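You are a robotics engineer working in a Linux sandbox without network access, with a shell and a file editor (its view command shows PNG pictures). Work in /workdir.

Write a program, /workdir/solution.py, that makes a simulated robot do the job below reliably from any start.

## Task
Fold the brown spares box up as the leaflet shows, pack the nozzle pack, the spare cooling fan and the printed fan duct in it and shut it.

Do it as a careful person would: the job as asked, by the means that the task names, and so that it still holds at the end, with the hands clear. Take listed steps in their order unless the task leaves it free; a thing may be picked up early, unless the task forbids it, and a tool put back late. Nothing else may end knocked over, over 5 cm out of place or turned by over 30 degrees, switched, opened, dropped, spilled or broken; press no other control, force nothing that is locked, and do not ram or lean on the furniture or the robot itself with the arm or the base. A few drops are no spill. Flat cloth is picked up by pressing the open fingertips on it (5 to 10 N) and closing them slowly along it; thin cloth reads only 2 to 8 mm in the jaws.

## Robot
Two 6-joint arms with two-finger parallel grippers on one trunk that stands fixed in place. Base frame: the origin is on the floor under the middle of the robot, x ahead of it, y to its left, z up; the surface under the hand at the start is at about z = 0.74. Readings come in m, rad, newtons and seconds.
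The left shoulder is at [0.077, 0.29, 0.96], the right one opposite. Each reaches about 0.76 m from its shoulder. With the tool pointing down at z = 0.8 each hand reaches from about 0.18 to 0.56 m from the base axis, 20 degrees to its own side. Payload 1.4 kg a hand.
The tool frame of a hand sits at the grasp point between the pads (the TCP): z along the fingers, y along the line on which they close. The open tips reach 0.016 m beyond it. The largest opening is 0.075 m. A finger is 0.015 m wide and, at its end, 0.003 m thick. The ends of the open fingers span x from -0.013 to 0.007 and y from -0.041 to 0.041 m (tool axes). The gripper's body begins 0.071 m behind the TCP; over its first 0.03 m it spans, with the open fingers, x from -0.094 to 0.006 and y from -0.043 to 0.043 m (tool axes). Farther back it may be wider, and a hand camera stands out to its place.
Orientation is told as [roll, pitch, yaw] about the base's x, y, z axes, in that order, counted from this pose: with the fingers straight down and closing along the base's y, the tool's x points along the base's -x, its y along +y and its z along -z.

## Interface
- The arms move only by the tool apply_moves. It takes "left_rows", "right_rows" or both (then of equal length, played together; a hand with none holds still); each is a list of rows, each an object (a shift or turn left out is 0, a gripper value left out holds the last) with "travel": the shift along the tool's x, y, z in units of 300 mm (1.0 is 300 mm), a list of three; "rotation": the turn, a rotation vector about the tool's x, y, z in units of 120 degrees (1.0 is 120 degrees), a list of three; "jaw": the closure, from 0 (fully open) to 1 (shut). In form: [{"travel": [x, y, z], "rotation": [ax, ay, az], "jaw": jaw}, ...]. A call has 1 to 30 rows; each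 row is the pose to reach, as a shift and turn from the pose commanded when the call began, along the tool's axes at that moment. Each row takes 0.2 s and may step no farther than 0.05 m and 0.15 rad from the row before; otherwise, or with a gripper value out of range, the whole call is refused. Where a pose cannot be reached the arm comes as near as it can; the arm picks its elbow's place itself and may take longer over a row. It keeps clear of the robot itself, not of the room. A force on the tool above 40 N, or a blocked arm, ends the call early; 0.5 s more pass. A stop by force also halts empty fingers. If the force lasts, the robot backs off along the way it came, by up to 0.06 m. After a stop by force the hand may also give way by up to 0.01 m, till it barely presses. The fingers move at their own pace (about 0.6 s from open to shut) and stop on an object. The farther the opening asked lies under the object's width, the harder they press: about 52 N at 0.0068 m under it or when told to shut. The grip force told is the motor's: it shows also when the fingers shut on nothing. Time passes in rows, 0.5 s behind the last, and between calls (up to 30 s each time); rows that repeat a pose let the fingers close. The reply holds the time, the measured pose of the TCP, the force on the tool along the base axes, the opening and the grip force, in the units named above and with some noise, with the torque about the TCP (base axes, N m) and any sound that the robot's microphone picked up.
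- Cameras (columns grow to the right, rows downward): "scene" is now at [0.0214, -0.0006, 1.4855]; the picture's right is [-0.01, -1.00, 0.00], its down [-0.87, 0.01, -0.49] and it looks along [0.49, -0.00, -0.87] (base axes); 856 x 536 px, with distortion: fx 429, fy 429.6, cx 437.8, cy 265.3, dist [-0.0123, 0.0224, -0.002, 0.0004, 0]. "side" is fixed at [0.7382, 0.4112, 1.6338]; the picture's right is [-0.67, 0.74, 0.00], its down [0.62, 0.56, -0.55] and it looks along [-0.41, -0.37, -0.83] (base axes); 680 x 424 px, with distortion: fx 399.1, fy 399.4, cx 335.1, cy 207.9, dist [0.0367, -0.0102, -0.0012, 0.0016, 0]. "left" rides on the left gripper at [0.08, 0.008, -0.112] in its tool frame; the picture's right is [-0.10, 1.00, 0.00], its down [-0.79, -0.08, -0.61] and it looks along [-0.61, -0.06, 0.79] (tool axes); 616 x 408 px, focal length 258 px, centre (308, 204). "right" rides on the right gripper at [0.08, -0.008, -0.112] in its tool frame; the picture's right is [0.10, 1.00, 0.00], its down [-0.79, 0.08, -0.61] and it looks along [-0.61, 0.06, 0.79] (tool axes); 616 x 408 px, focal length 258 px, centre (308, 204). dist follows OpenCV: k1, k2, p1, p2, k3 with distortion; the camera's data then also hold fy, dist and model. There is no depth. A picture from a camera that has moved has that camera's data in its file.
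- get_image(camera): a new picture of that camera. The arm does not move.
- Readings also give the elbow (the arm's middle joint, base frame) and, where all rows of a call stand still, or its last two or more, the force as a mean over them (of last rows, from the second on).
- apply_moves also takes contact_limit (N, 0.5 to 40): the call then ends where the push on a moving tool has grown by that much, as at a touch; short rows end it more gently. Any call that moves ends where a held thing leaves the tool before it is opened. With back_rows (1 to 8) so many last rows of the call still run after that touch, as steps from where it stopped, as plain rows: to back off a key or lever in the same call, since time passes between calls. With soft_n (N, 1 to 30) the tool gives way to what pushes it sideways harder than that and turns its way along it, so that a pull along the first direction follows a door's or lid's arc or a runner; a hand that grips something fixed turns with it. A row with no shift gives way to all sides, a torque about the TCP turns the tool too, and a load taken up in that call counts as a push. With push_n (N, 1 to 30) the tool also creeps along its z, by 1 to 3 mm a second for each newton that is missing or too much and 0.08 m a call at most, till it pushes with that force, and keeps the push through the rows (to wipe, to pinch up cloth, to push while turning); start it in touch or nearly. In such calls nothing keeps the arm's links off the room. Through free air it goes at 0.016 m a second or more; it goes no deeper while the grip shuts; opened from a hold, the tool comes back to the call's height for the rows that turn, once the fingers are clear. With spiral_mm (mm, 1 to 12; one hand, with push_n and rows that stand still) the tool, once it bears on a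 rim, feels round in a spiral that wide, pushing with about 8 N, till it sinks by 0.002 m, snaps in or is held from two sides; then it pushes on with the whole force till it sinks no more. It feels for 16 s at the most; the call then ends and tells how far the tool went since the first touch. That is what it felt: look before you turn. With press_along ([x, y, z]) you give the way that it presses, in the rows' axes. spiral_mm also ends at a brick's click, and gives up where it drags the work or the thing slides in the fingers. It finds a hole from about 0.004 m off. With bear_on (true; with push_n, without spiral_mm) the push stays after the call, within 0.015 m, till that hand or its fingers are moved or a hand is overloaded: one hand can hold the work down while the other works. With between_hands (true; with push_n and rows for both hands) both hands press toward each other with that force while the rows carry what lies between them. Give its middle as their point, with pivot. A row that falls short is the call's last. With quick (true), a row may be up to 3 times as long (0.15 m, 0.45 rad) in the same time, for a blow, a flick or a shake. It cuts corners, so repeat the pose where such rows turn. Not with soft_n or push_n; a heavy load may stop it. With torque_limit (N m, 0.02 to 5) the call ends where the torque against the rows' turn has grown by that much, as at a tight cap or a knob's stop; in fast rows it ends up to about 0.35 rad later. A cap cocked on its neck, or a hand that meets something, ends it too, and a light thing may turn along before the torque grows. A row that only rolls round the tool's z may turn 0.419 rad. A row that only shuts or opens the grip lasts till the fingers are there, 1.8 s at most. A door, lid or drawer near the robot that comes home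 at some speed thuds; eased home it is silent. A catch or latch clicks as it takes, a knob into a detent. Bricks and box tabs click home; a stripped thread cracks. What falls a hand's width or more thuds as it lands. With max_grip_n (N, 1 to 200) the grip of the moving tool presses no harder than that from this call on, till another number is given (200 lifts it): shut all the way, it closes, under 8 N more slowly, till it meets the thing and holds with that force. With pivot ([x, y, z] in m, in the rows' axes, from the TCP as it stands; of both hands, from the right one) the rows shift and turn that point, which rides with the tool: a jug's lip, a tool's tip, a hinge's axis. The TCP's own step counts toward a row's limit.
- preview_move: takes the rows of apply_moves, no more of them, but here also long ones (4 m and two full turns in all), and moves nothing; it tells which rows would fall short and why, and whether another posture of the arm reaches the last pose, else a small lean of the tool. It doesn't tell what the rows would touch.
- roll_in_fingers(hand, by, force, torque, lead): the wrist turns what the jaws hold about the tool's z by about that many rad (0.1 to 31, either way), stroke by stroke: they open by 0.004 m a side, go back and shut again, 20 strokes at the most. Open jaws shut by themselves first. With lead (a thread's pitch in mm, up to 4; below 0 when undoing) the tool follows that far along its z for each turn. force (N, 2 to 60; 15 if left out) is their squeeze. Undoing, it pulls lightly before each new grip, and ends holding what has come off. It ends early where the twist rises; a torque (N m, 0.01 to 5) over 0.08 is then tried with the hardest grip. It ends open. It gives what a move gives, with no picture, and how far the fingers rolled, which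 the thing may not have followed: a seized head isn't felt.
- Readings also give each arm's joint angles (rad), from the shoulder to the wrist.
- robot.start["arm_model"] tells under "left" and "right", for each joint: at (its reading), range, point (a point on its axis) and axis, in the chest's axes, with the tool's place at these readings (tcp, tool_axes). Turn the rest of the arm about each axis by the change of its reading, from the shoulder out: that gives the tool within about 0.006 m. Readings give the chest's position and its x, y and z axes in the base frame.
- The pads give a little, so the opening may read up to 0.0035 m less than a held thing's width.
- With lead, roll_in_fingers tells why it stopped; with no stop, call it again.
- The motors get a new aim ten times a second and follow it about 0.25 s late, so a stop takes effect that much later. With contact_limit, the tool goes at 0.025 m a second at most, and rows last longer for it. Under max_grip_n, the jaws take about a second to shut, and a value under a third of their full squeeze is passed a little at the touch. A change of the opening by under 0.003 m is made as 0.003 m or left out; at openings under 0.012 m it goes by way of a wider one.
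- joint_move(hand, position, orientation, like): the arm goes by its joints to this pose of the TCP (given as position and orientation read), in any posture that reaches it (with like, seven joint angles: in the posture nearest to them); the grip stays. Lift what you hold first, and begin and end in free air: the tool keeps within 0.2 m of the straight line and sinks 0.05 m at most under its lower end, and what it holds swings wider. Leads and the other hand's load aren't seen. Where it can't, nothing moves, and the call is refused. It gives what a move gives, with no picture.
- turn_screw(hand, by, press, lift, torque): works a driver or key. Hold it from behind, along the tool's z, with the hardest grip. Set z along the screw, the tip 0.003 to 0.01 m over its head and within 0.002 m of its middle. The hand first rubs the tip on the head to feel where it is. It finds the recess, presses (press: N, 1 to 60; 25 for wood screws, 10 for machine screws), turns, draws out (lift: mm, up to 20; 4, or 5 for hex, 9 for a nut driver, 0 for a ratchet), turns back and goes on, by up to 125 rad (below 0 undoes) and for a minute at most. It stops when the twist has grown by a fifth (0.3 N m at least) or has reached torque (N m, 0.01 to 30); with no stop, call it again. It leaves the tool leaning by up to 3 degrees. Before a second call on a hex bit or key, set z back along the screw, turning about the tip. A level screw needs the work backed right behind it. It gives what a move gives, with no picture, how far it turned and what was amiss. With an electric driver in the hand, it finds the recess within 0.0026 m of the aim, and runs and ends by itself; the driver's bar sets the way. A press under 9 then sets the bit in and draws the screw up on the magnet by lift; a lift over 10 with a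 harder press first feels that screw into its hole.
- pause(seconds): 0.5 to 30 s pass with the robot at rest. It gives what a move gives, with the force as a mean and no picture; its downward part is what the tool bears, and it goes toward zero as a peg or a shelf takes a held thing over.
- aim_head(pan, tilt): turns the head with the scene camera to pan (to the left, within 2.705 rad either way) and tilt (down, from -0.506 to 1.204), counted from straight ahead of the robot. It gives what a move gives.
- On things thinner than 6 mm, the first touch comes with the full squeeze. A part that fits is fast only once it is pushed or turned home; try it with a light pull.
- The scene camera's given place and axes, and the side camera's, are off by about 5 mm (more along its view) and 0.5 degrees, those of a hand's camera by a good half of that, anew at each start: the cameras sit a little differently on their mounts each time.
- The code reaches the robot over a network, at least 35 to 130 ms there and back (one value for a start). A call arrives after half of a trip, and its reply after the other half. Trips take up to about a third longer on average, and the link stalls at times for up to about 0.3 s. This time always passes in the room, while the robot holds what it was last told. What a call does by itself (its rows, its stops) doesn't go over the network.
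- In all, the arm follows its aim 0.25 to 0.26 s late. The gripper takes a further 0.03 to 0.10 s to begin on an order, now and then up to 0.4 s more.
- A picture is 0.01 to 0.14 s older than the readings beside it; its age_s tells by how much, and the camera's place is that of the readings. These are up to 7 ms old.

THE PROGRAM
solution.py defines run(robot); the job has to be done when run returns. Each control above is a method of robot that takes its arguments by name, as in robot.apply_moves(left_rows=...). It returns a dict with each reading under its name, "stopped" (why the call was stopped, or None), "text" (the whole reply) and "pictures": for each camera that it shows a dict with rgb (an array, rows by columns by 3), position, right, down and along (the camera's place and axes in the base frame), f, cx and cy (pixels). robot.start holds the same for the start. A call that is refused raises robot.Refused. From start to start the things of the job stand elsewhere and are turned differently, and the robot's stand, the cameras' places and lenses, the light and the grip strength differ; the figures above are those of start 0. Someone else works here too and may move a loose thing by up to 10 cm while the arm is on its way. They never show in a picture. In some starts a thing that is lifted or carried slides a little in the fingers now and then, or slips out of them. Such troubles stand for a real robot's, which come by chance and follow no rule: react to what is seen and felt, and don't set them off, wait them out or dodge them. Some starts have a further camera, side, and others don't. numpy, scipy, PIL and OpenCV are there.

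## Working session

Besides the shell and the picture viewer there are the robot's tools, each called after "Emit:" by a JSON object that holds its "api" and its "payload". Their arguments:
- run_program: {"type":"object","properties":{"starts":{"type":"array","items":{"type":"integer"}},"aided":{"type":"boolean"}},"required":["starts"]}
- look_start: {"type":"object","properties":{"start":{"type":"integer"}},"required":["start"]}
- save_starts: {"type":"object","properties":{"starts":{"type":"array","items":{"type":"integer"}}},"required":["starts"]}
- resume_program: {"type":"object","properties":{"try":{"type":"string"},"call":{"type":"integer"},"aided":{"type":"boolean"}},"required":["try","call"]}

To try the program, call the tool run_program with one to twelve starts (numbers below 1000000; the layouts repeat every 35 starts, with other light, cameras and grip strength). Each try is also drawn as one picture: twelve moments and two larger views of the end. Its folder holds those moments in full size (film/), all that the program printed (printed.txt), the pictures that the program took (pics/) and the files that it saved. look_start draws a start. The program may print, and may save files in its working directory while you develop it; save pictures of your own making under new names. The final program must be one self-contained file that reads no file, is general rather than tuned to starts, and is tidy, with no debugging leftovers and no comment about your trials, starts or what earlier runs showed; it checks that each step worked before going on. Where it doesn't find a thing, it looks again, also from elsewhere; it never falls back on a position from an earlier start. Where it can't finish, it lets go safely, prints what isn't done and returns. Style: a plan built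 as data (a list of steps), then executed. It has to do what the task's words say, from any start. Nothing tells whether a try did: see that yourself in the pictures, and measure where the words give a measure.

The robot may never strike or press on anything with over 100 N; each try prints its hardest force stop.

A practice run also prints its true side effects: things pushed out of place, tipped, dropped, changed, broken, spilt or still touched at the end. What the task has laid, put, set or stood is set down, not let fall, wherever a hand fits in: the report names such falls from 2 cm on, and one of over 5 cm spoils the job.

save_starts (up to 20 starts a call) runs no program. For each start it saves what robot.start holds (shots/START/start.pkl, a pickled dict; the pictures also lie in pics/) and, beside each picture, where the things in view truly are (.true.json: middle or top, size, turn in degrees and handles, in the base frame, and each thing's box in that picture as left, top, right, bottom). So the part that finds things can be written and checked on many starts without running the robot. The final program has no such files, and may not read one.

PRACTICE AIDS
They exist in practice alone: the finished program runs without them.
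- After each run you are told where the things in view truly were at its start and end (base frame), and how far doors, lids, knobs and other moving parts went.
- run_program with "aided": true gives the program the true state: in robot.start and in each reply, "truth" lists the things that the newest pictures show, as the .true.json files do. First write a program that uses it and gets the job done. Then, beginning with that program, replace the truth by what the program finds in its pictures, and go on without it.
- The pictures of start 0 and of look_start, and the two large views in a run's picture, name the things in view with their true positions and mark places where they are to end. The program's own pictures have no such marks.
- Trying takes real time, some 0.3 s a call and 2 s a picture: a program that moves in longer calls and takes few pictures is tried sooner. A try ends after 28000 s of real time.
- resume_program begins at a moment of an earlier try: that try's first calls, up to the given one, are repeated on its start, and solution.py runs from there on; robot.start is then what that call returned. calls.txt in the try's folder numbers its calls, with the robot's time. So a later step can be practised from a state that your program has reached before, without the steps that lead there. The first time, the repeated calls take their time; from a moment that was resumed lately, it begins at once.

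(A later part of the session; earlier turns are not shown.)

```bash
cd /workdir && sed -n 301,540p src/60_fold.py; cat exp/_dev.py; cat exp/e8.py
```

```text
    def unpin(self, hand):
        there = self.goal[hand].changed(force=(0, 0, 0))
        self.follow(0.005, **{hand: [there, there.changed(0.02 * Z), there.changed(0.03 * Z - 0.04 * there.R[:, 2])]})

    def staple(self, hand):
        """Push the front wall upright with one finger, roll its inner wall down with the other and squeeze them."""
        wall = min(self.box["front"], 60)

        def poses(finger, lean, pitch):
            crease, out = Crease(self.box, "front", -15), []
            for w in (wall - 12, wall, 65, 77, 89):
                tilt, over = np.interp(w, (53, 89), (38, 28)), np.interp(w, (53, 89), (0.008, 0.012))
                R, tip = crease.astride(90 - tilt, finger, pitch), crease.at(55.6, w, -1.4) - over * crease.way(max(w, 90 - tilt))
                out.append(Pose(tip, R, 0.034, -finger))
            for t, i, reach, tilt, gap, inward, down in ((0, 112, 29, 28, 0.035, 2, 2), (0, 128, 33, (28 + lean) / 2, 0.034, 1, 5),
                                                         (20, 132, 36, lean, 0.023, 0, 7)):
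                tip = self.box.folded(front=89, top=t, inner=i).at(-15, -124.7 - reach, -1.4, on="inner")
                R = crease.astride(90 - tilt, finger, pitch)
                out.append(Pose(tip, R, gap, finger, self.box.R @ (0, inward, -down)))
            out.append(Pose(crease.at(18, 90, 3), R, 0.008, force=-4 * Z))
            return [out[0].changed(0.06 * crease.way(52))] + out

        way = max(product((1, -1), (0, 10, 20), (-45, -35)),
                  key=lambda w: min(self.ease(hand, poses(*w)), 0.3) - w[1] / 100)
        log('  staple',way,self.ease(hand, poses(*way)))
        self.go(hand, poses(*way)[0].changed(gap=0.05))
        self.look(hand)
        stroke = poses(*way)
        self.belief.unsettle("front", "top", "inner")
        self.follow(**{hand: stroke[:2]})
        for pose in stroke[2:-4]:
            self.insist(hand, pose, 4, 0.003)
            trace('wall '+fm(self.box.R.T@self.goal[hand].force,1,1),self,hand)
        self.follow(0.002, **{hand: stroke[-4:-2]})
        trace('tuck',self,hand)
        self.wait(1)
        self.follow(0.002, **{hand: stroke[-2:]})
        trace('close',self,hand)
        self.follow(0.003, bite=0.009, **{hand: [stroke[-1]] * 3})
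        self.wait(3)
        trace('squeeze',self,hand)
        self.unpin(OTHER[hand])
        loose = stroke[-1].changed(-0.004 * Z, gap=0.014, force=(0, 0, 0))
        self.follow(0.002, **{hand: [self.here(hand).changed(gap=0.014), loose]})
        trace('loose',self,hand)
        self.belief.expect(3, sideL=89, sideR=89, fearL=90, fearR=90)
        self.belief.expect(4, front=89, top=50, inner=121)

    def press_ridge(self, hand):
        """Press the top of the roll down with the slanted edge of the shut fingers."""
        other = self.other_balls(hand)

        def pose(along, heading, lean):
            toward = self.box.R @ (cos(heading), sin(heading), 0)
            R = tool_axes(-Z * cos(lean) - toward * sin(lean), camera=-toward)
            return Pose(self.box.at(along, -63.5, 54) , R, 0.0)

        def worth(way):
            postures, margins = self.rehearse(hand, [pose(*way)], ("front", "top", "inner", "fearL", "fearR"))
            if not postures:
                return -1
            room = self.room.clearance(hand, postures[0], 0.0, other=other)
            return min(margins[0], 0.3) + 10 * min(room, 0.03)

        way = max(product((70, 55), range(50, 131, 20), (22,)), key=worth)
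        log('  press',way,worth(way))
        there = pose(*way)
        back = there.changed(0.025 * Z + 0.04 * self.box.R[:, 1])
        self.go(hand, back)
        self.look(hand)
        there = pose(*way)
        self.belief.unsettle("front", "top", "inner")
        self.follow(0.004, **{hand: [there.changed(0.012 * Z), there.changed(-0.002 * Z)]})
        holder, holding = OTHER[hand], self.goal[OTHER[hand]]

        def press(push):
            self.persist(hand, there.changed(-0.003 * Z, force=-push * Z), 0.003)
            self.wait(2)
            trace('press %d' % push,self,'lr')

        def close(gap):
            self.persist(holder, holding.changed(gap=gap), 0.002, 5)

        press(22)
        for gap, push in ((0.0103, 26), (0.0095, 26), (0.0087, 28), (0.0079, 28), (0.0095, 32)):
            close(gap)
            press(push)
            if "click" in self.heard:
                close(0.016)
                press(30)
                press(33)
                break
        self.follow(0.003, **{hand: [there, there.changed(0.012 * Z), back, back.changed(self.box.R @ (0, 0.07, 0.04))]})
        free = self.here(holder).changed(gap=0.03)
        if "click" not in self.heard:
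            free = free.changed(-0.014 * self.box.R[:, 1], gap=OPEN)
        self.follow(0.004, **{holder: [free] * 3 + [free.changed(0.06 * Z)]})
        trace('off',self,'lr')

    def lift_lid(self, hand):
        """Lift the lid by its flap, so that the back wall's crease gives and a finger finds room behind the lid."""
        flap = self.box["flap"]
        if self.box["back"] > 22:
            return

        def stages(steepest):
            ways = np.linspace((self.box["back"], self.box["lid"]), (steepest - flap + 6, 6), 6)
            return [self.box.folded(back=b, lid=l, flap=min(flap, steepest - b - l)) for b, l in ways]

        def worth(way):
            steepest, *grip = way
            poses = [held(box, "flap", *grip, CARD) for box in stages(steepest)]
            return min(self.ease(hand, poses, moved_by("back")), 0.25) + steepest / 300 - abs(grip[1] + 90) / 500

        steepest, *grip = way = max(product((125, 115), [(0, 272), (-30, 272)], (-90, -75, -60, -105), (1, -1)), key=worth)
        log('  back',way,worth(way))
        postures = self.rehearse(hand, [held(box, "flap", *grip, CARD) for box in stages(steepest)], moved_by("back"))[0]
        self.pin(OTHER[hand], [(0, -5, 1.4), (30, -10, 1.4), (-30, -10, 1.4)], 12, (-20, -30), postures[-1:])

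        def pose(box, gap=0.0, back=0.0):
            there = held(box, "flap", *grip, gap)
            return there.changed(-back * there.R[:, 2])

        self.go(hand, pose(self.box, 0.024, 0.035))
        self.look(hand)
        way = stages(steepest)
        self.belief.unsettle("back", "lid")
        self.grip_card(hand, pose(way[0], 0.024), pose(way[0]))
        self.follow(**{hand: [pose(box) for box in way[1:]]})
        trace('lift',self,'lr')
        self.wait(SETTING)
        rest = self.box.folded(back=rest_angle(way[-1]["back"]) - 6, lid=0)
        self.follow(**{hand: [pose(way[-2]), pose(rest)]})
        self.follow(**{hand: [pose(rest, 0.045)] * 3 + [pose(rest, 0.045, 0.04)]})
        self.unpin(OTHER[hand])
        trace('off',self,'lr')
        self.belief.expect(6, back=rest["back"], lid=0, flap=flap)
        self.look(hand)
        if self.box["back"] < 20:
            raise Setback("the lid does not stay lifted")

    def sweep(self, hand, last):
        """Push the lid from behind till the back wall stands and the lid's crease is at the last angle."""
        back, lid = self.box["back"], min(self.box["lid"], last - 10)
        course = [(back, lid, 105), ((back + 90) / 2, lid + 3, 100), (88, lid + 8, 80),
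                  (90, max(lid + 8, min(last - 8, 42)), 52), (88, last, 46)]

        def poses(finger, pitch):
            out = []
            for k, (b, l, reach) in enumerate(course):
                tip = self.box.folded(back=b, lid=l).at(0, 118.1 + reach, -1.4, on="lid")
                R = Crease(self.box, "back").astride(np.interp(b + l, (40, 110), (40, 48)), finger, pitch)
                out.append(Pose(tip, R, 0.062 if k < 4 else 0.055, finger))
            behind = out[0].changed(self.box.R @ (0, 0.035, 0))
            return [behind.changed(self.box.R @ (0, 0.02, 0.04)), behind] + out

        way = max(product((1, -1), (0, -15, -30)), key=lambda w: min(self.ease(hand, poses(*w), moved_by("back")), 0.3) + w[1] / 300)
        postures = self.rehearse(hand, poses(*way), moved_by("back"))[0]
        log('  sweep',way,self.ease(hand, poses(*way), moved_by("back")))
        self.pin(OTHER[hand], [(0, -65.7, 50.4)], 10, (-45, -40), postures[-1:],
                 [self.box.folded(back=88, lid=angle) for angle in (last - 15, last)])
        self.go(hand, poses(*way)[0])
        stroke = poses(*way)
        self.belief.unsettle("back", "lid")
        self.follow(**{hand: stroke[:4]})
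        trace('swept',self,'lr')
        for pose in stroke[4:]:
            self.insist(hand, pose, 4)
            trace('swept '+fm(self.box.R.T@self.goal[hand].force,1,1),self,'lr')
        self.belief.expect(2, back=88)
        self.belief.expect(6, lid=last)

    def stand_lid(self, hand):
        self.sweep(hand, 38)
        self.wait(SETTING)
        here = self.goal[hand].changed(force=(0, 0, 0))
        self.follow(**{hand: here.changed(self.box.R @ (0, 0.13, 0.02))})
        self.unpin(OTHER[hand])
        trace('off',self,'lr')
        self.belief.expect(6, back=47, lid=20)
        self.look(hand)
        if self.box["back"] < 38:
            raise Setback("the back wall does not stay up")

    def tuck_flap(self, hand):
        """Push the flap's edge in over the front wall with the side of the fingers, and let the other hand shut the lid."""
        pusher = OTHER[hand]
        out, block = self.goal[hand].changed(force=(0, 0, 0)), self.goal[pusher]

        def pitched(y, z, lean, pitch):
            return Pose(self.box.at(0, y, z), self.box.R @ about(X, lean) @ about(Y, pitch) @ DOWN, 0.0)

        paddle = partial(pitched, pitch=max((0, -10, -20, -30), key=lambda pitch: pitch / 300 + min(
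            self.ease(hand, [pitched(-100, 70, 15, pitch), pitched(-55, 63, 15, pitch)]), 0.25)))
        log('  paddle',paddle.keywords)

        def cradle(lid, forward, down):
            return block.changed(tip=self.box.folded(back=89, lid=lid).at(0, 162, -1.4, on="lid"), force=self.box.R @ (0, -forward, -down))

        def lid_angle():
            tip = self.here(pusher).by(block.finger).tip - Crease(self.box, "lid").origin
            return np.degrees(np.arctan2(norm(tip[:2] @ self.box.R[:2, 1:2]), tip[2] - CARD / 2))

        self.follow(0.005, **{pusher: cradle(66, 0.5, 2.5)})
        self.follow(0.005, **{hand: [out, out.changed(self.box.R @ (0, -0.03, 0.012)), paddle(-100, 70, 15)]})
        with suppress(Setback):
            self.look(hand)
        log('  tuck',fm([self.box["lid"],self.box["flap"],self.box['back']]))
        self.belief.unsettle("back", "lid")
        self.follow(0.003, **{hand: paddle(-88, 74, 15)})
        for y, z, push in ((-72, 68, 1), (-61, 64, 1.5)):
            self.follow(0.003, **{pusher: cradle(66, push, 2.5)})
            self.insist(hand, paddle(y, z, 17), 5, 0.003)
            trace('flap '+fm(self.box.R.T@self.goal[hand].force,1,1),self,'lr')
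        self.insist(hand, paddle(-60, 57, 17), 5, 0.003)
        trace('low',self,'lr')
        for down in (5, 7, 9, 12, 15, 18):
            self.follow(0.003, **{pusher: cradle(72, 1.5, down)})
            rubbing = self.goal[hand]
            self.follow(0.004, **{hand: [rubbing.changed(self.box.R[:, 0] * shift) for shift in (0.012, -0.012, 0)]})
            trace('push %d %.0f' % (down, lid_angle()),self,'lr')
            if lid_angle() > 79:
                break
        else:
            raise Setback("the flap does not go in")
        self.follow(0.004, **{hand: paddle(-92, 66, 25), pusher: cradle(82, 0, 6)})
        trace('out',self,'lr')
        for down in (6, 8, 10, 12):
            self.follow(0.002, **{pusher: cradle(90, 0, down)})
            trace('home %.0f' % lid_angle(),self,'lr')
            if lid_angle() > 89:
                break
        self.wait(SETTING)
        free = self.here(pusher).by(block.finger)
        self.follow(0.003, **{pusher: [free, free.changed(0.004 * Z, gap=OPEN), free.changed(self.box.R @ (0, 0.05, 0.04), gap=OPEN)]})
        trace('off',self,'lr')


# ================================================================ DEV HARNESS
import os, pickle, time, traceback
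TRUTH={'left side':'sideL','right side':'sideR','left front ear':'fearL','right front ear':'fearR','left back ear':'bearL','right back ear':'bearR','front wall':'front','wall top':'top','inner wall':'inner','back wall':'back','lid':'lid','left lid wing':'wingL','right lid wing':'wingR','lid flap':'flap','':'box','nozzle pack':'pack','spare cooling fan':'fan','printed fan duct':'duct'}
def log(*a):
    with open('log.txt','a') as f: print(*a,file=f)
SHOWN={}
def fm(v,k=1,d=0): return ','.join(f'{x*k:.{d}f}' for x in np.ravel(v))
class Spy:
    def __init__(s,robot):
        s.r=robot; s.start=robot.start; s.Refused=robot.Refused; s.n=0; s.truth={}; s.fresh={}; s.note(robot.start); s.t=0; s.hook=None
    def note(s,r):
        s.t=r.get('t',0) or getattr(s,'t',0); s.reply=r
        if 'truth' in r:
            s.fresh={}
            for t in r['truth']:
                n=TRUTH.get(t['name'].replace('brown spares box','').strip())
                if n: s.truth[n]=s.fresh[n]=t
        return r
    def __getattr__(s,name):
        def call(**k):
            s.n+=1; r=s.note(getattr(s.r,name)(**k))
            ex=[l for l in r.get('text','').split('\n') if l and not l.startswith(('stops so','left_','right_','t:','chest','head','left joints','right joints'))]
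            if ex and name!='get_image': log('    >>',s.n,' '.join(ex)[:200])
            return r
        return call
def plain(rig):
    B=rig.belief
    return dict(n=rig.robot.n,box=(B.box.p,B.box.R,B.box.angles),scene=B.scene,P=B.P,seen=B.seen_at,locked=B.locked,blocks=rig.room.blocks,truth=rig.robot.truth,
        arms={h:dict(vars(a)) for h,a in rig.arms.items()},goal={h:dict(vars(g)) for h,g in rig.goal.items()},extra={k:v for k,v in vars(rig).items() if k not in ('robot','arms','belief','room','goal')})
def mark(rig,name):
    pickle.dump(plain(rig),open(f'mark_{name}.pkl','wb')); log(f'== mark {name} call {rig.robot.n} t={rig.robot.t:.0f}')
def restore(robot,path):
    import glob
    run,name=path.split(':'); d=pickle.load(open((glob.glob(f'/workdir/runs/{run}')+glob.glob(f'/workdir/runs/{run}_*'))[0]+f'/mark_{name}.pkl','rb'))
    rig=TOP.__new__(TOP); rig.robot=robot; robot.n=d['n']; robot.truth={**d['truth'],**robot.truth}; rig.arms={}; rig.goal={}
    for h in HANDS:
        a=Arm.__new__(Arm); a.adrift=False; vars(a).update(d['arms'][h]); rig.arms[h]=a
        rig.goal[h]=Pose(**{k:v for k,v in d['goal'][h].items() if k!='point'})
    B=rig.belief=Belief(rig.arms); B.box=Box(*d['box']); B.scene=d['scene']; B.P=d['P']; B.seen_at=d['seen']; B.locked=d.get('locked',[])
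    rig.room=Room(rig.arms); rig.room.blocks=d['blocks']; rig.heard=''; rig.table_edge=0.2; rig.glance=None; rig.spares={}; rig.tried=[]; rig.stowed={}; rig.lane=None; rig.carrying=None; vars(rig).update(d['extra'])
    return rig
def show(rig,tag='',hands=''):
    s=rig.robot; b=rig.box; o=f'{s.n:3d} {tag}'
    for h in hands:
        h={'l':'left','r':'right'}[h]; a=rig.arms[h]; g=rig.goal[h]; me=rig.here(h).by(g.finger)
        o+=f" {h[0]}:{fm(b.R.T@(me.tip-b.p),1e3)} e {fm(b.R.T@(me.tip-g.tip),1e3)} dR {fm(np.degrees(b.R.T@rotvec(me.R@g.R.T)))} F {fm(b.R.T@a.force)} g{a.gap*1e3:.0f}/{a.grip:.0f} |"
    t=s.fresh.get('box')
    if t: o+=f" box {fm(b.R.T@(np.array(t['centre'])-b.p),1e3)} y{t['yaw']-b.yaw:.0f} t{t['tilt']}"
    ch=[(n,t['now']) for n,t in s.fresh.items() if 'now' in t and abs(t['now']-SHOWN.get(n,0))>1.5]; SHOWN.update(ch)
    log(o,' '.join(f"{n}={v:.0f}" for n,v in ch))
def beliefs(rig):
    log('    belief',' '.join(f"{n}={rig.box[n]:.0f}±{rig.belief.spread(n):.0f}" for n in NAMES[1:] if abs(rig.box[n])>.7 or rig.belief.spread(n)>1))
def cheat(rig,spread=2):
    rig.belief.expect(spread,**{n:t['now'] for n,t in rig.robot.fresh.items() if 'now' in t and (abs(t['now'])>.5 or abs(rig.box[n])>.5)})
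def overlay(rig,name,edges,ok):
    im=edges.camera.image.astype(np.uint8)[...,::-1].copy()
    for (u,v),k in zip(edges.uv,ok): cv2.circle(im,(int(u*8),int(v*8)),6,(0,255,0) if k else (0,0,255),-1,cv2.LINE_AA,3)
    os.makedirs('ov',exist_ok=True); cv2.imwrite(f'ov/{rig.robot.n:03d}_{name}.png',im)
def peek(rig,name):
    if name in HANDS: a=rig.box.R.T@(rig.here(name).tip-rig.box.p)
    e,ok=rig.look(name); overlay(rig,name,e,ok)
    d=fm(rig.box.R.T@(rig.here(name).tip-rig.box.p)-a,1e3,1) if name in HANDS else ''
    log(f'    look {rig.robot.n} {name} {ok.sum()}/{len(ok)} {d}')
def snap(rig,name='scene'): rig.robot.get_image(camera=name)
def runner(f,state=None):
    def run(robot):
        spy=Spy(robot); rig=restore(spy,state) if state else TOP(spy)
        try: f(rig)
        except Exception as e:
            log('EXC',repr(e),' < '.join(f'{x.name}:{x.lineno}' for x in traceback.extract_tb(e.__traceback__)[:0:-1])); show(rig,'end','lr'); snap(rig)
    return run
def dev_start(rig):
    """truth-aided start: place the box, calibrate both hands"""
    t=rig.robot.truth['box']; rig.belief.place(*t['centre'][:2],t['yaw'],0.002,0.6)
    rig.room.blocks['leaflet']=(np.array([t['centre'][0]+0.28,t['centre'][1]+.05,TABLE+.13]),np.eye(3),np.array([.08,.22,.135]))
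    for h in HANDS: rig.belief.see_fingers(Camera(rig.robot.start['pictures'][h]),h)
def park(rig,h):
    a=rig.arms[h]; s=1 if h=='left' else -1
    rig.go(h,Pose([0.30,s*0.48,0.98],tool_axes(-Z,camera=np.array([-1,-s*.6,0]))))
def calibrate(rig,h,views):
    for (x,y,z),yaw,tilt in views:
        R=rig.box.R@about(Z,yaw)@about(X,tilt[0])@about(Y,tilt[1])@tool_axes(-Z,camera=-X)
        try: rig.go(h,Pose(rig.box.at(x,y,z),R))
        except Setback as e: log('   skip',e); continue
        peek(rig,h)
def remark(rig):
    rig.room.blocks['leaflet']=leaflet_block(0.569,0.162,8.5)
    for a in rig.arms.values():
        if not hasattr(a,'wanted'): a.wanted=a.aim; a.lead=np.zeros(6)
def trace(tag,rig,hands=''):
    show(rig,tag,hands if hands=="lr" else hands[:1])
def seen_log(rig,name,before,e,ok):
    overlay(rig,name,e,ok); T=rig.robot.fresh; d=''
    if name in HANDS:
        now=rig.belief.snapshot(); a=rig.box.R.T@(rig.here(name).tip-rig.box.p); rig.belief.shift_from(before,np.zeros(STATES))
        d=fm(a-rig.box.R.T@(rig.here(name).tip-rig.box.p),1e3); rig.belief.shift_from(now,np.zeros(STATES))
    w=getattr(rig,'tried',None) and rig.tried[-1][0]; m=e.panel==INDEX.get(w or 'base'); d+=f' [{ok[m].sum()}/{m.sum()}]' if w and len(m) else ''
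    log(f'    look {rig.robot.n} {name[0]} {ok.sum()}/{len(ok)} {d}',' '.join(f"{n}={rig.box[n]:.0f}/{T[n]['now']:.0f}" for n in NAMES[1:] if n in T and abs(rig.box[n]-T[n]['now'])>6.5))
def peek(rig,name): return rig.look(name)
_wait=Rig.wait
def _w(rig,t):
    _wait(rig,t)
    if getattr(rig,'check_aim',0):
        for h,a in rig.arms.items():
            p,R,pts,ax=a.chain(a.q); J=a.jacobian(p,pts,ax); w=np.r_[a.force,rig.robot.reply[h+'_ft_torque']]
            log('   aim',h,fm(a.aim-a.q,1e3),'est',fm(-J.T@w/SERVO,1e3),'tip err',fm((J@(a.aim-a.q+J.T@w/SERVO))[:3],1e3,1))
Rig.wait=_w
TOP=Job
def setback_log(rig,e):
    log('!! SETBACK',str(e)[:90],' < '.join(f'{x.name}' for x in traceback.extract_tb(e.__traceback__)[:0:-1])); show(rig,'at','lr'); rig.robot.fails=getattr(rig.robot,'__dict__').get('fails',0)+1
    if rig.robot.fails>MAXFAIL: raise RuntimeError('too many setbacks')
MAXFAIL=5
def steps(rig,first=0,last=99):
    for k,step in list(enumerate(PLAN))[first:last+1]:
        log(f'-- {k} {step[0]} @{rig.robot.n}')
        if not carry_out(rig,*step): log('GAVE UP'); snap(rig); return
        mark(rig,str(k))
    log('ALL DONE')
run=runner(lambda rig:steps(rig))
```

```bash
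cd /workdir && cp -r src src_ctx12a && cat tmp/h3.py && cat dev/off.py && cat sub.py && cat sm.py lg.sh && ls shots | tr '\n' ' ' && nproc
```

```text
import sys; sys.path.insert(0,'dev')
from off import *
L=[]; sol.log=lambda *a:L.append(' '.join(map(str,a)))
for s in eval(sys.argv[1]):
    rig=dry(start=s); rig.table_edge=0.15; T=start_truth(s); c=Camera(rig.robot.start['pictures']['scene'],rig.gains['scene']); rig.belief.set_camera(c,'scene'); o=f'{s}'
    if 'duct' not in T: continue
    rig.room.blocks['board']=block_round(BOARD,np.r_[T['duct'][0][:2],TABLE],T['duct'][1])
    for name in SPARES:
        if KEY[name] not in T: continue
        t,y=T[KEY[name]]; t[2]=.749
        if not c.sees(t[None])[0] or rig.room.hides(c.p,t+np.array([[0,0,0],[.03,.03,0],[-.03,.03,0],[.03,-.03,0],[-.03,-.03,0]])).any(): o+=' --'; continue
        f,p,yy=rig.match_spare(name,c,rig.room.blocks['board'][0]*[1,1,0]+.749*Z,.3,.002,range(0,ALIKE[name],4)); A=ALIKE[name]
        o+=f' {name[-4:]} {f:.2f} {norm(p-t)*1e3:.0f}mm {(yy-y+A/2)%A-A/2:.0f}'
    print(o,flush=True)
"""offline: camera of a saved picture under the belief of a mark"""
import sys; sys.path.insert(0,'/workdir/dev')
from dry import *
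from PIL import Image
def load(run,n,name):
    d=glob.glob(f'/workdir/runs/{run}*')[0]; j=json.load(open(f'{d}/pics/{n:03d}_{name}.json')); j['rgb']=np.array(Image.open(f'{d}/pics/{n:03d}_{name}.png').convert('RGB')); return j
def pics(run,name):
    d=glob.glob(f'/workdir/runs/{run}*')[0]; return sorted(int(os.path.basename(f).split('_')[0]) for f in glob.glob(f'{d}/pics/*_{name}.png'))
def cam(rig,run,n,name):
    c=Camera(load(run,n,name),white_balance(load(run,0,name)))
    if name in HANDS:
        a=rig.arms[name]; R=c.R@a.eye_axes.T; p=c.p-R@a.eye; q=a.facing(np.arctan2(*(p-a.points[0])[1::-1]))
        for _ in range(100):
            h,A,pts,ax=a.chain(q); q=np.clip(q+damped(a.jacobian(h,pts,ax),np.r_[p-h,rotvec(R@A.T)]),*a.limits)
        a.q=q; a.aim=q.copy(); a.errors['play']=np.zeros(6)
    rig.belief.set_camera(c,name); c.mark_robot(rig.room.hides); return c
def start_truth(s): return {k:(np.array(t['centre']),t['yaw']) for k,t in truth(s).items() if k in('pack','fan','duct')}
KEY={PACK:'pack',FAN:'fan',DUCT:'duct'}
def draw(c,name,foot,yaw,im,col):
    uv=c.project(SPARES[name]@about(Z,yaw).T+foot); cv2.polylines(im,[cv2.convexHull(np.int32(uv*8))],True,col,1,cv2.LINE_AA,3)
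def sub(f,a,b,c=1):
    s=open('/workdir/src/'+f).read(); assert a in s,(f,a); open('/workdir/src/'+f,'w').write(s.replace(a,b) if c==0 else s.replace(a,b,c))
def between(f,a,b,new):
    s=open('/workdir/src/'+f).read(); i=s.index(a); j=s.index(b,i) if b else len(s); open('/workdir/src/'+f,'w').write(s[:i]+new+s[j:])
#!/usr/bin/env python3
"""sm.py N [ctx]: compact summary of newest N runs (or run numbers given as 067,068)"""
import sys,glob,re,os
a=sys.argv[1] if len(sys.argv)>1 else '1'; ctx=int(sys.argv[2]) if len(sys.argv)>2 else 0
runs=sorted(glob.glob('/workdir/runs/*'))
ds=[d for d in runs if os.path.basename(d)[:3] in a.split(',')] if len(a)>2 else runs[-int(a):]
def sq(l): return re.sub(r'  +',' ',re.sub(r' dR [-0-9,]+| t0\b|np.float64','',l)).rstrip()[:190]
for d in ds:
    print('####',os.path.basename(d))
    if not os.path.exists(d+'/log.txt'): print(open(d+'/printed.txt').read()[-600:]); continue
    L=open(d+'/log.txt').read().split('\n'); marks=[]
    for i,l in enumerate(L):
        m=re.match(r'== mark (\S+) call (\d+) t=(\d+)',l)
        if m: marks.append(f'{m[1]}@{m[2]}'); t=m[3]
        if l.startswith(('!!','EXC','GAVE','ALL DONE')):
            if marks: print(' ',' '.join(marks)); marks=[]
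            if l.startswith(('!!','EXC')):
                for x in L[max(0,i-ctx):i]: print('    ',sq(x))
            print(f'{i+1}:',sq(l))
    if marks: print(' ',' '.join(marks))
#!/bin/bash
# lg.sh RUNGLOB from to [width]
d=$(ls -d /workdir/runs/$1* | head -1)
sed -n "${2:-1},${3:-999}p" $d/log.txt | grep -v -E "^  spare|^  room| bite " | sed -E 's/ dR [-0-9,]+//g; s/ t0//; s/np.float64//g; s/  +/ /g' | cut -c1-${4:-140}
0 1 10 11 12 13 14 15 16 17 18 19 2 20 21 22 23 24 25 26 27 28 29 3 30 31 32 33 34 4 5 6 62 7 70 71 72 73 74 75 77 78 8 81 82 83 84 86 9 90 93 94 95 97 98 2
```

```bash
cd /workdir && ./sm.py 074 | tail -20; grep -n "^-- 28" runs/074_start60/log.txt
```

```text
  23@426 24@427 25@439 26@452 27@464 28@510
389: ALL DONE
#### 074_start60
  0@6 1@19 2@24 3@48 4@55 5@56 6@68 7@100 8@100 9@124 10@124 11@140 12@157 13@173 14@189 15@197 16@221 17@228 18@280 19@296 20@328 21@377 22@393 23@412 24@413 25@425 26@437
364: !! SETBACK the right arm does not reach the nozzle pack take_spare < pack
  27@461
392: !! SETBACK the flap does not go in tuck_flap < shut_lid
397: !! SETBACK the box is not as it was thought to be look < refind_box < recover
402: !! SETBACK the box is not as it was thought to be look < refind_box < recover
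415: !! SETBACK the box is not as it was thought to be look < slide_box < lay_box < recover
420: !! SETBACK the box is not as it was thought to be look < refind_box < recover
422: EXC RuntimeError('too many setbacks') setback_log:2414 < carry_out:2298 < steps:2419 < <lambda>:2422
#### 074_start61
  0@6 1@19 2@24 3@48 4@55 5@56 6@67 7@99 8@99 9@115 10@115 11@130 12@148 13@165 14@181 15@189 16@213 17@220 18@270 19@286 20@318 21@342 22@358 23@373 24@374 25@386 26@399 27@411 28@455
360: ALL DONE
#### 074_start62
  0@8 1@21
40: !! SETBACK the leaflet, the board or a spare is not to be seen search < survey
  2@53 3@77 4@84 5@85 6@96 7@104 8@137 9@161 10@168 11@183 12@201 13@217 14@233 15@241 16@257 17@265 18@311 19@335 20@370 21@419 22@434 23@453 24@454 25@467 26@481 27@493 28@538
436: ALL DONE
371:-- 28 shut the lid @461
```

```bash
cd /workdir && ./lg.sh 074_start60 355 422 170; echo; ./lg.sh 074_start61 340 360 170
```

```text
443 shut r:287,-376,16 e 5,2,6 F 1,-0,2 g58/15 | box -6,-0,-1 y0 
444 lifted r:263,-376,81 e -1,0,-5 F 5,0,-1 g58/15 | box -6,-0,-1 y0 
 look 446 r 203/339 1,0,0 [0/0] 
447 set r:36,-19,9 e 1,0,6 F 2,-0,2 g58/15 | box -6,-0,-1 y0 
449 off r:33,-33,94 e -2,1,-5 F 0,1,-1 g68/0 | box -4,-1,-1 y1 
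 look 451 r 395/594 -1,1,-1 [25/37] 
 move nozzle pack None
 move nozzle pack None
!! SETBACK the right arm does not reach the nozzle pack take_spare < pack
451 at l:-98,345,235 e 0,-1,-2 F 0,-1,-0 g75/0 | r:-110,-73,197 e -1,-1,-3 F 3,3,-0 g75/0 | box -4,-1,-1 y1 
 box 0.82 415,140,740 3
 look 458 l 417/512 1,1,-0 [23/24] bearL=99/91
== mark 27 call 461 t=1381
-- 28 shut the lid @461
 sweep (-1, -15) 0.4222639531382777
 pin ((0, -65.7, 50.4), 0, -45, 0) 0.36
 look 463 r 274/463 1,1,-0 [15/31] bearL=99/91
464 pinned r:4,-65,52 e 4,1,1 F -1,-1,13 g0/0 | box -4,-0,-0 y0 
466 swept l:1,89,144 e 1,2,-1 F 2,2,-1 g63/0 | r:4,-64,52 e 4,2,2 F 2,-0,12 g0/0 | box -4,-0,-0 y0 lid=21 back=70
467 swept 0.0,0.0,0.0 l:1,39,122 e 1,2,0 F 0,1,1 g63/0 | r:4,-64,52 e 4,2,2 F 2,2,11 g0/0 | box -4,-0,1 y0 lid=26 back=89
471 swept 0.2,-2.5,-2.7 l:1,34,88 e 1,-1,-0 F -3,1,4 g63/0 | r:4,-64,52 e 4,2,2 F 3,1,12 g0/0 | box -4,-0,-0 y0 lid=44
473 swept 0.3,-2.4,-3.2 l:1,29,74 e 1,-1,3 F -1,1,4 g56/1 | r:4,-64,52 e 4,2,2 F 2,1,11 g0/0 | box -4,-0,-0 y0 lid=62
 paddle {'pitch': 0}
 look 476 r 182/322 2,-3,0 [0/0] bearL=99/91
 tuck 62,58,92
482 flap -0.3,1.9,0.6 l:0,30,72 e 0,-1,3 F 0,1,5 g56/1 | r:1,-75,66 e 1,-3,-2 F -2,-4,-3 g0/0 | box -5,-1,-0 y0 flap=80
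486 flap -0.5,2.7,0.8 l:-0,30,73 e -0,-1,4 F 0,3,5 g56/1 | r:1,-62,63 e 1,-1,-1 F -2,-4,-2 g0/0 | box -4,-1,-0 y0 flap=100
490 low l:-0,30,72 e -0,-1,3 F 1,2,3 g56/0 | r:1,-59,58 e 1,1,1 F 4,3,-1 g0/0 | box -5,-1,-0 y0 flap=103 lid=65
492 push 5 62 l:-1,29,70 e -1,0,5 F -2,3,8 g57/2 | r:-6,-66,57 e -6,-6,-0 F -1,-2,-2 g0/0 | box -6,-1,-0 y-1 flap=97
494 push 7 69 l:-1,32,64 e -1,3,-1 F 1,2,8 g54/1 | r:-10,-64,63 e -10,-4,6 F -9,-7,-0 g0/0 | box -6,-1,-0 y-1 flap=93 lid=74
496 push 9 69 l:-1,31,64 e -1,2,-0 F -1,3,11 g54/3 | r:-8,-64,62 e -8,-4,5 F -12,-9,-0 g0/0 | box -6,-1,-0 y-1 
498 push 12 69 l:-1,31,64 e -1,2,-0 F 1,4,14 g54/4 | r:-8,-63,63 e -8,-3,6 F -4,-3,0 g0/0 | box -6,-1,-0 y-1 
500 push 15 68 l:-1,31,65 e -1,2,0 F -0,4,16 g55/4 | r:-6,-64,62 e -6,-4,5 F -4,-5,-1 g0/0 | box -6,-1,-0 y-1 
502 push 18 68 l:-1,30,65 e -1,1,0 F 0,4,20 g55/5 | r:-7,-63,63 e -7,-3,6 F -5,-5,0 g0/0 | box -6,-1,-0 y-1 
!! SETBACK the flap does not go in tuck_flap < shut_lid
502 at l:-1,30,65 e -1,1,0 F 0,4,20 g55/5 | r:-7,-63,63 e -7,-3,6 F -5,-5,0 g0/0 | box -6,-1,-0 y-1 
 box 0.45 449,266,740 40
 box 0.51 427,240,740 168
 look 511 l 172/415 0,-35,1 [19/65] bearL=96/89 back=110/47 lid=10/43 wingR=86/100
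!! SETBACK the box is not as it was thought to be look < refind_box < recover
511 at l:58,62,221 e -2,-0,1 F -0,-1,-1 g74/0 | r:-27,728,236 e -1,-3,-2 F -2,-0,1 g75/0 | box -2,80,-0 y-166 flap=63 lid=43 bearL=89 back=47
 box 0.51 417,212,740 184
 box 0.51 417,212,740 184
 look 518 l 138/342 -6,17,2 [21/56] bearL=99/89 back=91/47 lid=35/43 wingR=86/100
!! SETBACK the box is not as it was thought to be look < refind_box < recover
518 at l:53,42,195 e 0,-0,5 F 2,-2,-2 g74/0 | r:163,679,237 e -2,-3,-2 F -2,1,1 g75/0 | box 8,50,-0 y178 
 box 0.52 421,220,740 -180
 box 0.52 421,220,740 -180
 look 524 l 176/338 -5,7,2 [15/33] bearL=99/89 back=87/47 wingR=109/100
 look 525 l 175/331 -0,-0,0 [12/27] bearL=99/89 back=88/47 wingR=110/100
 slide ('sideR', 25, 0, 1) 19 18 414,140,741
 reseat 51 73 4,30,0
 look 529 l 73/161 1,38,1 [7/24] bearL=99/163 back=83/20 lid=33/128 wingL=98/117 flap=63/72
531 grip 2.2 l:84,17,32 e -2,-2,-0 F 1,1,1 g2/52 | box 3,20,1 y-180 bearL=95 inner=90 top=89 back=24 lid=70 bearR=89
533 slid l:-79,93,31 e 10,2,-1 F 3,-0,0 g2/52 | box 13,95,1 y4 
 look 535 l 183/452 10,-13,2 [0/8] back=85/23 lid=30/70
!! SETBACK the box is not as it was thought to be look < slide_box < lay_box < recover
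535 at l:86,16,72 e -0,-3,-1 F -0,-0,-1 g30/0 | r:-113,-619,238 e 1,1,-0 F 0,0,0 g75/0 | box -15,23,-0 y179 
 box 0.40 404,156,740 0
 box 0.67 390,140,740 -92
 look 542 l 150/367 3,3,1 [0/19] lid=30/70 wingR=92/100 flap=55/62
!! SETBACK the box is not as it was thought to be look < refind_box < recover
542 at l:-19,15,188 e 1,1,-2 F -1,1,-0 g75/0 | r:621,-68,237 e -2,-0,-2 F 1,2,0 g75/0 | box -23,8,-0 y271 
EXC RuntimeError('too many setbacks') setback_log:2414 < carry_out:2298 < steps:2419 < <lambda>:2422

414 pinned r:4,-65,53 e 4,1,3 F 0,-0,11 g0/38 | box -2,3,0 y-0 
416 swept l:1,93,145 e 1,3,-1 F 5,3,-2 g62/0 | r:5,-65,54 e 5,1,4 F 1,0,11 g0/37 | box -2,3,0 y-0 lid=22 back=68
418 swept 0.1,-0.8,-0.6 l:1,43,124 e 1,0,0 F 0,1,1 g62/0 | r:5,-65,54 e 5,1,4 F -0,0,11 g0/38 | box -2,3,0 y-0 lid=28 back=87
422 swept -0.3,0.5,-1.8 l:-0,36,88 e -0,1,-0 F -0,1,4 g62/1 | r:5,-65,54 e 5,1,4 F 0,0,12 g0/38 | box -2,3,-1 y-0 lid=44 back=90
424 swept 0.3,-0.8,-3.3 l:1,32,71 e 1,1,0 F -0,1,5 g56/1 | r:5,-65,54 e 5,1,4 F 0,0,11 g0/38 | box -2,3,-1 y-0 lid=63
 paddle {'pitch': 0}
 look 427 r 207/374 2,-4,-0 [0/0] 
 tuck 60,68,93
433 flap -0.7,1.8,0.1 l:1,31,70 e 1,-0,1 F -1,3,5 g56/0 | r:1,-75,66 e 1,-3,-2 F -6,-7,-2 g0/38 | box -2,1,-1 y0 flap=80
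438 flap -1.1,2.0,1.4 l:0,30,71 e 0,-1,2 F -1,2,5 g56/0 | r:0,-62,61 e 0,-1,-3 F 2,-2,-2 g0/37 | box -3,0,-1 y0 flap=103
440 low l:0,30,70 e 0,-0,2 F -1,3,4 g55/0 | r:0,-58,57 e 0,2,-0 F -6,-9,-0 g0/37 | box -3,0,-1 y-1 flap=107 lid=65
442 push 5 63 l:-0,30,69 e -0,1,5 F -0,2,8 g56/2 | r:-6,-60,56 e -6,0,-1 F -9,-9,-1 g0/38 | box -3,0,-1 y-1 
444 push 7 65 l:1,31,67 e 1,2,2 F 1,2,9 g56/2 | r:-8,-62,54 e -8,-2,-3 F -4,-3,-1 g0/38 | box -3,0,-1 y-1 flap=104 back=88 lid=71
446 push 9 86 l:-2,34,53 e -2,5,-12 F -0,0,5 g56/1 | r:-8,-44,65 e -8,16,8 F -9,-6,-0 g0/37 | box -4,5,-1 y0 flap=89 lid=91 bearL=89 bearR=89
447 out l:-4,34,49 e -4,7,-8 F -2,-0,6 g55/1 | r:0,-93,64 e 0,-1,-2 F 2,1,0 g0/38 | box -6,4,-1 y0 lid=95 flap=85
448 home 92 l:-3,32,49 e -3,6,-2 F -1,3,9 g55/2 | r:0,-93,64 e 0,-1,-2 F 2,2,0 g0/37 | box -5,3,-1 y0 
450 off l:-4,82,88 e -1,-1,-1 F -3,-1,-0 g75/0 | r:0,-93,64 e 0,-1,-2 F 5,4,-1 g0/37 | box -5,2,-1 y0 
 look 453 r 342/461 2,-0,-0 [0/0] 
 outside 0 89,95
== mark 28 call 455 t=1421
ALL DONE
```

```bash
cd /workdir && for d in runs/07[0-4]*; do echo $d; grep -E " (flap [-0-9]|low|push [0-9])" $d/log.txt | tail -n +2 | sed -E 's/ dR [-0-9,]+//g; s/ t0//; s/ l:[^|]*\|//; s/ F [^|]*\|//; s/ box [^ ]* y[^ ]*//; s/^[0-9]+ //; s/ e [-0-9,]+//' | tr '\n' ';' | cut -c1-260; echo; done
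```

```text
runs/070_start12
    mend flap 118>60 share 0.79 gain 121.5;flap -0.9,2.0,0.3 r:2,-75,65 flap=81;flap -1.4,2.3,1.5 r:0,-61,66 flap=104 lid=62;low r:-1,-58,57 back=88 lid=69;push 5 67 r:-9,-63,54 flap=95 back=86 lid=79 bearL=89 bearR=89;push 7 75 r:-8,-60,57 flap=91 lid=86;push

runs/070_start19

runs/070_start34
    mend flap 117>-60 share 0.71 gain 97.5;    mend flap -60>63 share 0.73 gain 73.0;flap -0.6,1.1,0.5 r:1,-75,68 flap=76;flap -1.1,2.2,0.8 r:2,-61,62 flap=99;low r:-1,-59,57 flap=101;push 5 65 r:-5,-63,56 flap=98 lid=65;push 7 66 r:-6,-64,55 flap=96;push 9 68

runs/070_start6

runs/071_start13
    mend flap 56>117 share 0.67 gain 35.0;    mend flap 117>58 share 0.79 gain 106.0;flap -0.6,1.2,0.7 r:1,-74,67 flap=78;flap -0.9,2.3,1.2 r:1,-62,62 flap=99;low r:1,-59,57 flap=103 lid=66;push 5 65 r:-4,-62,54 flap=99 lid=69;push 7 67 r:-5,-62,52 back=88 lid

runs/071_start14
    mend flap 121>-53 share 0.63 gain 55.5;    mend flap -55>62 share 0.75 gain 62.0;flap -0.7,1.4,0.7 r:2,-76,66 flap=78;flap -1.0,2.0,1.1 r:-0,-63,64 flap=100 lid=61;low r:-1,-58,59 flap=105 back=88 lid=66;push 5 65 r:-5,-64,52 flap=98 lid=71;push 7 66 r:-7,

runs/071_start18
flap -1.0,2.3,1.0 r:0,-60,62 flap=105 lid=62;low r:0,-60,58 flap=103 back=89 lid=66;push 5 66 r:-4,-62,55 flap=101 lid=71;push 7 75 r:-11,-61,57 flap=93 back=86 lid=82 bearL=89 bearR=89;push 9 92 r:-4,-49,62 back=88 flap=84 lid=95;

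runs/071_start2
flap -1.3,3.5,1.4 r:-0,-62,64 flap=97 lid=60;low r:0,-57,57 flap=103 lid=63;push 5 63 r:-5,-61,54 flap=100 lid=65;push 7 64 r:-7,-62,51 flap=98 lid=70;push 9 64 r:-8,-63,49 back=87 lid=72;push 12 88 r:-7,-39,65 lid=95 bearL=90 flap=84 bearR=90;

runs/071_start22

runs/071_start6
flap -0.7,2.8,1.0 r:0,-62,64 flap=97 lid=59;low r:1,-57,56 flap=104 lid=63;push 5 61 r:-5,-62,54 flap=99 lid=64;push 7 63 r:-8,-63,50 back=88 lid=70;push 9 65 r:-8,-63,50 lid=72;push 12 87 r:-4,-45,64 bearL=90 flap=86 lid=94 bearR=90;    mend flap 86>115 share

runs/072_start22
    mend flap 121>55 share 0.77 gain 77.0;flap -0.8,1.4,1.2 r:2,-74,68 flap=77;flap -1.4,2.3,1.6 r:1,-62,64 flap=99 lid=61;low r:-1,-58,58 flap=102 lid=64;push 5 64 r:-8,-61,54 flap=99 back=89 lid=68;push 7 66 r:-11,-63,52 flap=96 lid=72;push 9 90 r:-12,-45,63

runs/072_start35
flap -0.8,2.3,1.4 r:0,-63,64 flap=98 lid=61;low r:-0,-59,57 flap=103 lid=64;push 5 63 r:-4,-62,55 flap=101;push 7 65 r:-6,-63,53 flap=99 lid=69;push 9 74 r:-11,-60,59 flap=93 back=86 lid=81 bearL=89 bearR=89;push 12 91 r:-7,-43,67 lid=95 flap=84;

runs/072_start47
flap -0.9,2.5,1.2 r:1,-61,65 flap=104 lid=64;low r:-1,-59,58 flap=107 lid=67;push 5 61 r:-3,-61,56 ;push 7 75 r:-11,-59,58 back=87 flap=91 lid=87 bearR=89;push 9 88 r:-6,-43,67 lid=95 flap=84;

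runs/072_start50

runs/072_start54
flap -1.1,2.1,1.9 r:0,-62,63 flap=99 lid=60;low r:-1,-57,57 flap=105 back=89 lid=63;push 5 63 r:-2,-60,53 flap=103 lid=65;push 7 66 r:-4,-61,50 flap=100 back=86 lid=71;push 9 81 r:-7,-59,54 flap=91 lid=86 bearL=89 bearR=89;    mend flap 86>67 share 0.71 gain 1

runs/072_start59
    mend flap 65>126 share 0.71 gain 37.5;flap -0.4,1.7,-0.2 r:2,-74,66 flap=82 lid=64;flap -1.2,2.1,1.3 r:1,-63,62 flap=101;low r:0,-58,57 flap=107;push 5 63 r:-6,-62,55 flap=103 lid=68;push 7 72 r:-13,-61,55 flap=93 back=86 lid=83 bearL=89 bearR=89;push 9 90

runs/073_start50

runs/074_start44
flap -1.0,2.9,2.2 r:1,-61,65 flap=97 lid=58;low r:-0,-58,58 flap=101 lid=61;push 5 61 r:-1,-62,57 ;push 7 62 r:-3,-62,56 flap=98 back=89 lid=64;push 9 64 r:-4,-64,52 lid=67;push 12 66 r:-4,-65,51 flap=97 lid=71;push 15 91 r:-6,-40,70 bearL=89 lid=95 flap=84 be

runs/074_start50
flap -1.1,2.6,0.9 r:1,-63,62 flap=99 lid=61;low r:-1,-59,58 flap=103 lid=63;push 5 64 r:-6,-61,55 flap=99 lid=66;push 7 66 r:-7,-63,53 flap=97 back=88 lid=69;push 9 66 r:-8,-62,52 lid=71;push 12 89 r:-9,-41,66 top=92 inner=89 flap=83 lid=95 bearL=90 bearR=90;

runs/074_start51
flap -0.9,2.6,1.4 r:-1,-61,63 flap=102 lid=62;low r:0,-58,57 flap=106 lid=65;push 5 62 r:-3,-64,56 flap=102;push 7 64 r:-3,-64,54 lid=70;push 9 89 r:-5,-42,70 back=88 lid=95 flap=85;

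runs/074_start60
flap -0.5,2.7,0.8 r:1,-62,63 flap=100;low r:1,-59,58 flap=103 lid=65;push 5 62 r:-6,-66,57 flap=97;push 7 69 r:-10,-64,63 flap=93 lid=74;push 9 69 r:-8,-64,62 ;push 12 69 r:-8,-63,63 ;push 15 68 r:-6,-64,62 ;push 18 68 r:-7,-63,63 ;

runs/074_start61
flap -1.1,2.0,1.4 r:0,-62,61 flap=103;low r:0,-58,57 flap=107 lid=65;push 5 63 r:-6,-60,56 ;push 7 65 r:-8,-62,54 flap=104 back=88 lid=71;push 9 86 r:-8,-44,65 flap=89 lid=91 bearL=89 bearR=89;

runs/074_start62
flap -0.9,2.3,2.1 r:-0,-62,63 flap=100 lid=61;low r:0,-57,58 flap=105 lid=65;push 5 64 r:-4,-62,52 flap=101 back=88 lid=69;push 7 69 r:-6,-61,52 flap=95 back=86 lid=79 bearL=89 bearR=89;push 9 89 r:-6,-45,62 back=88 flap=85 lid=95;
```

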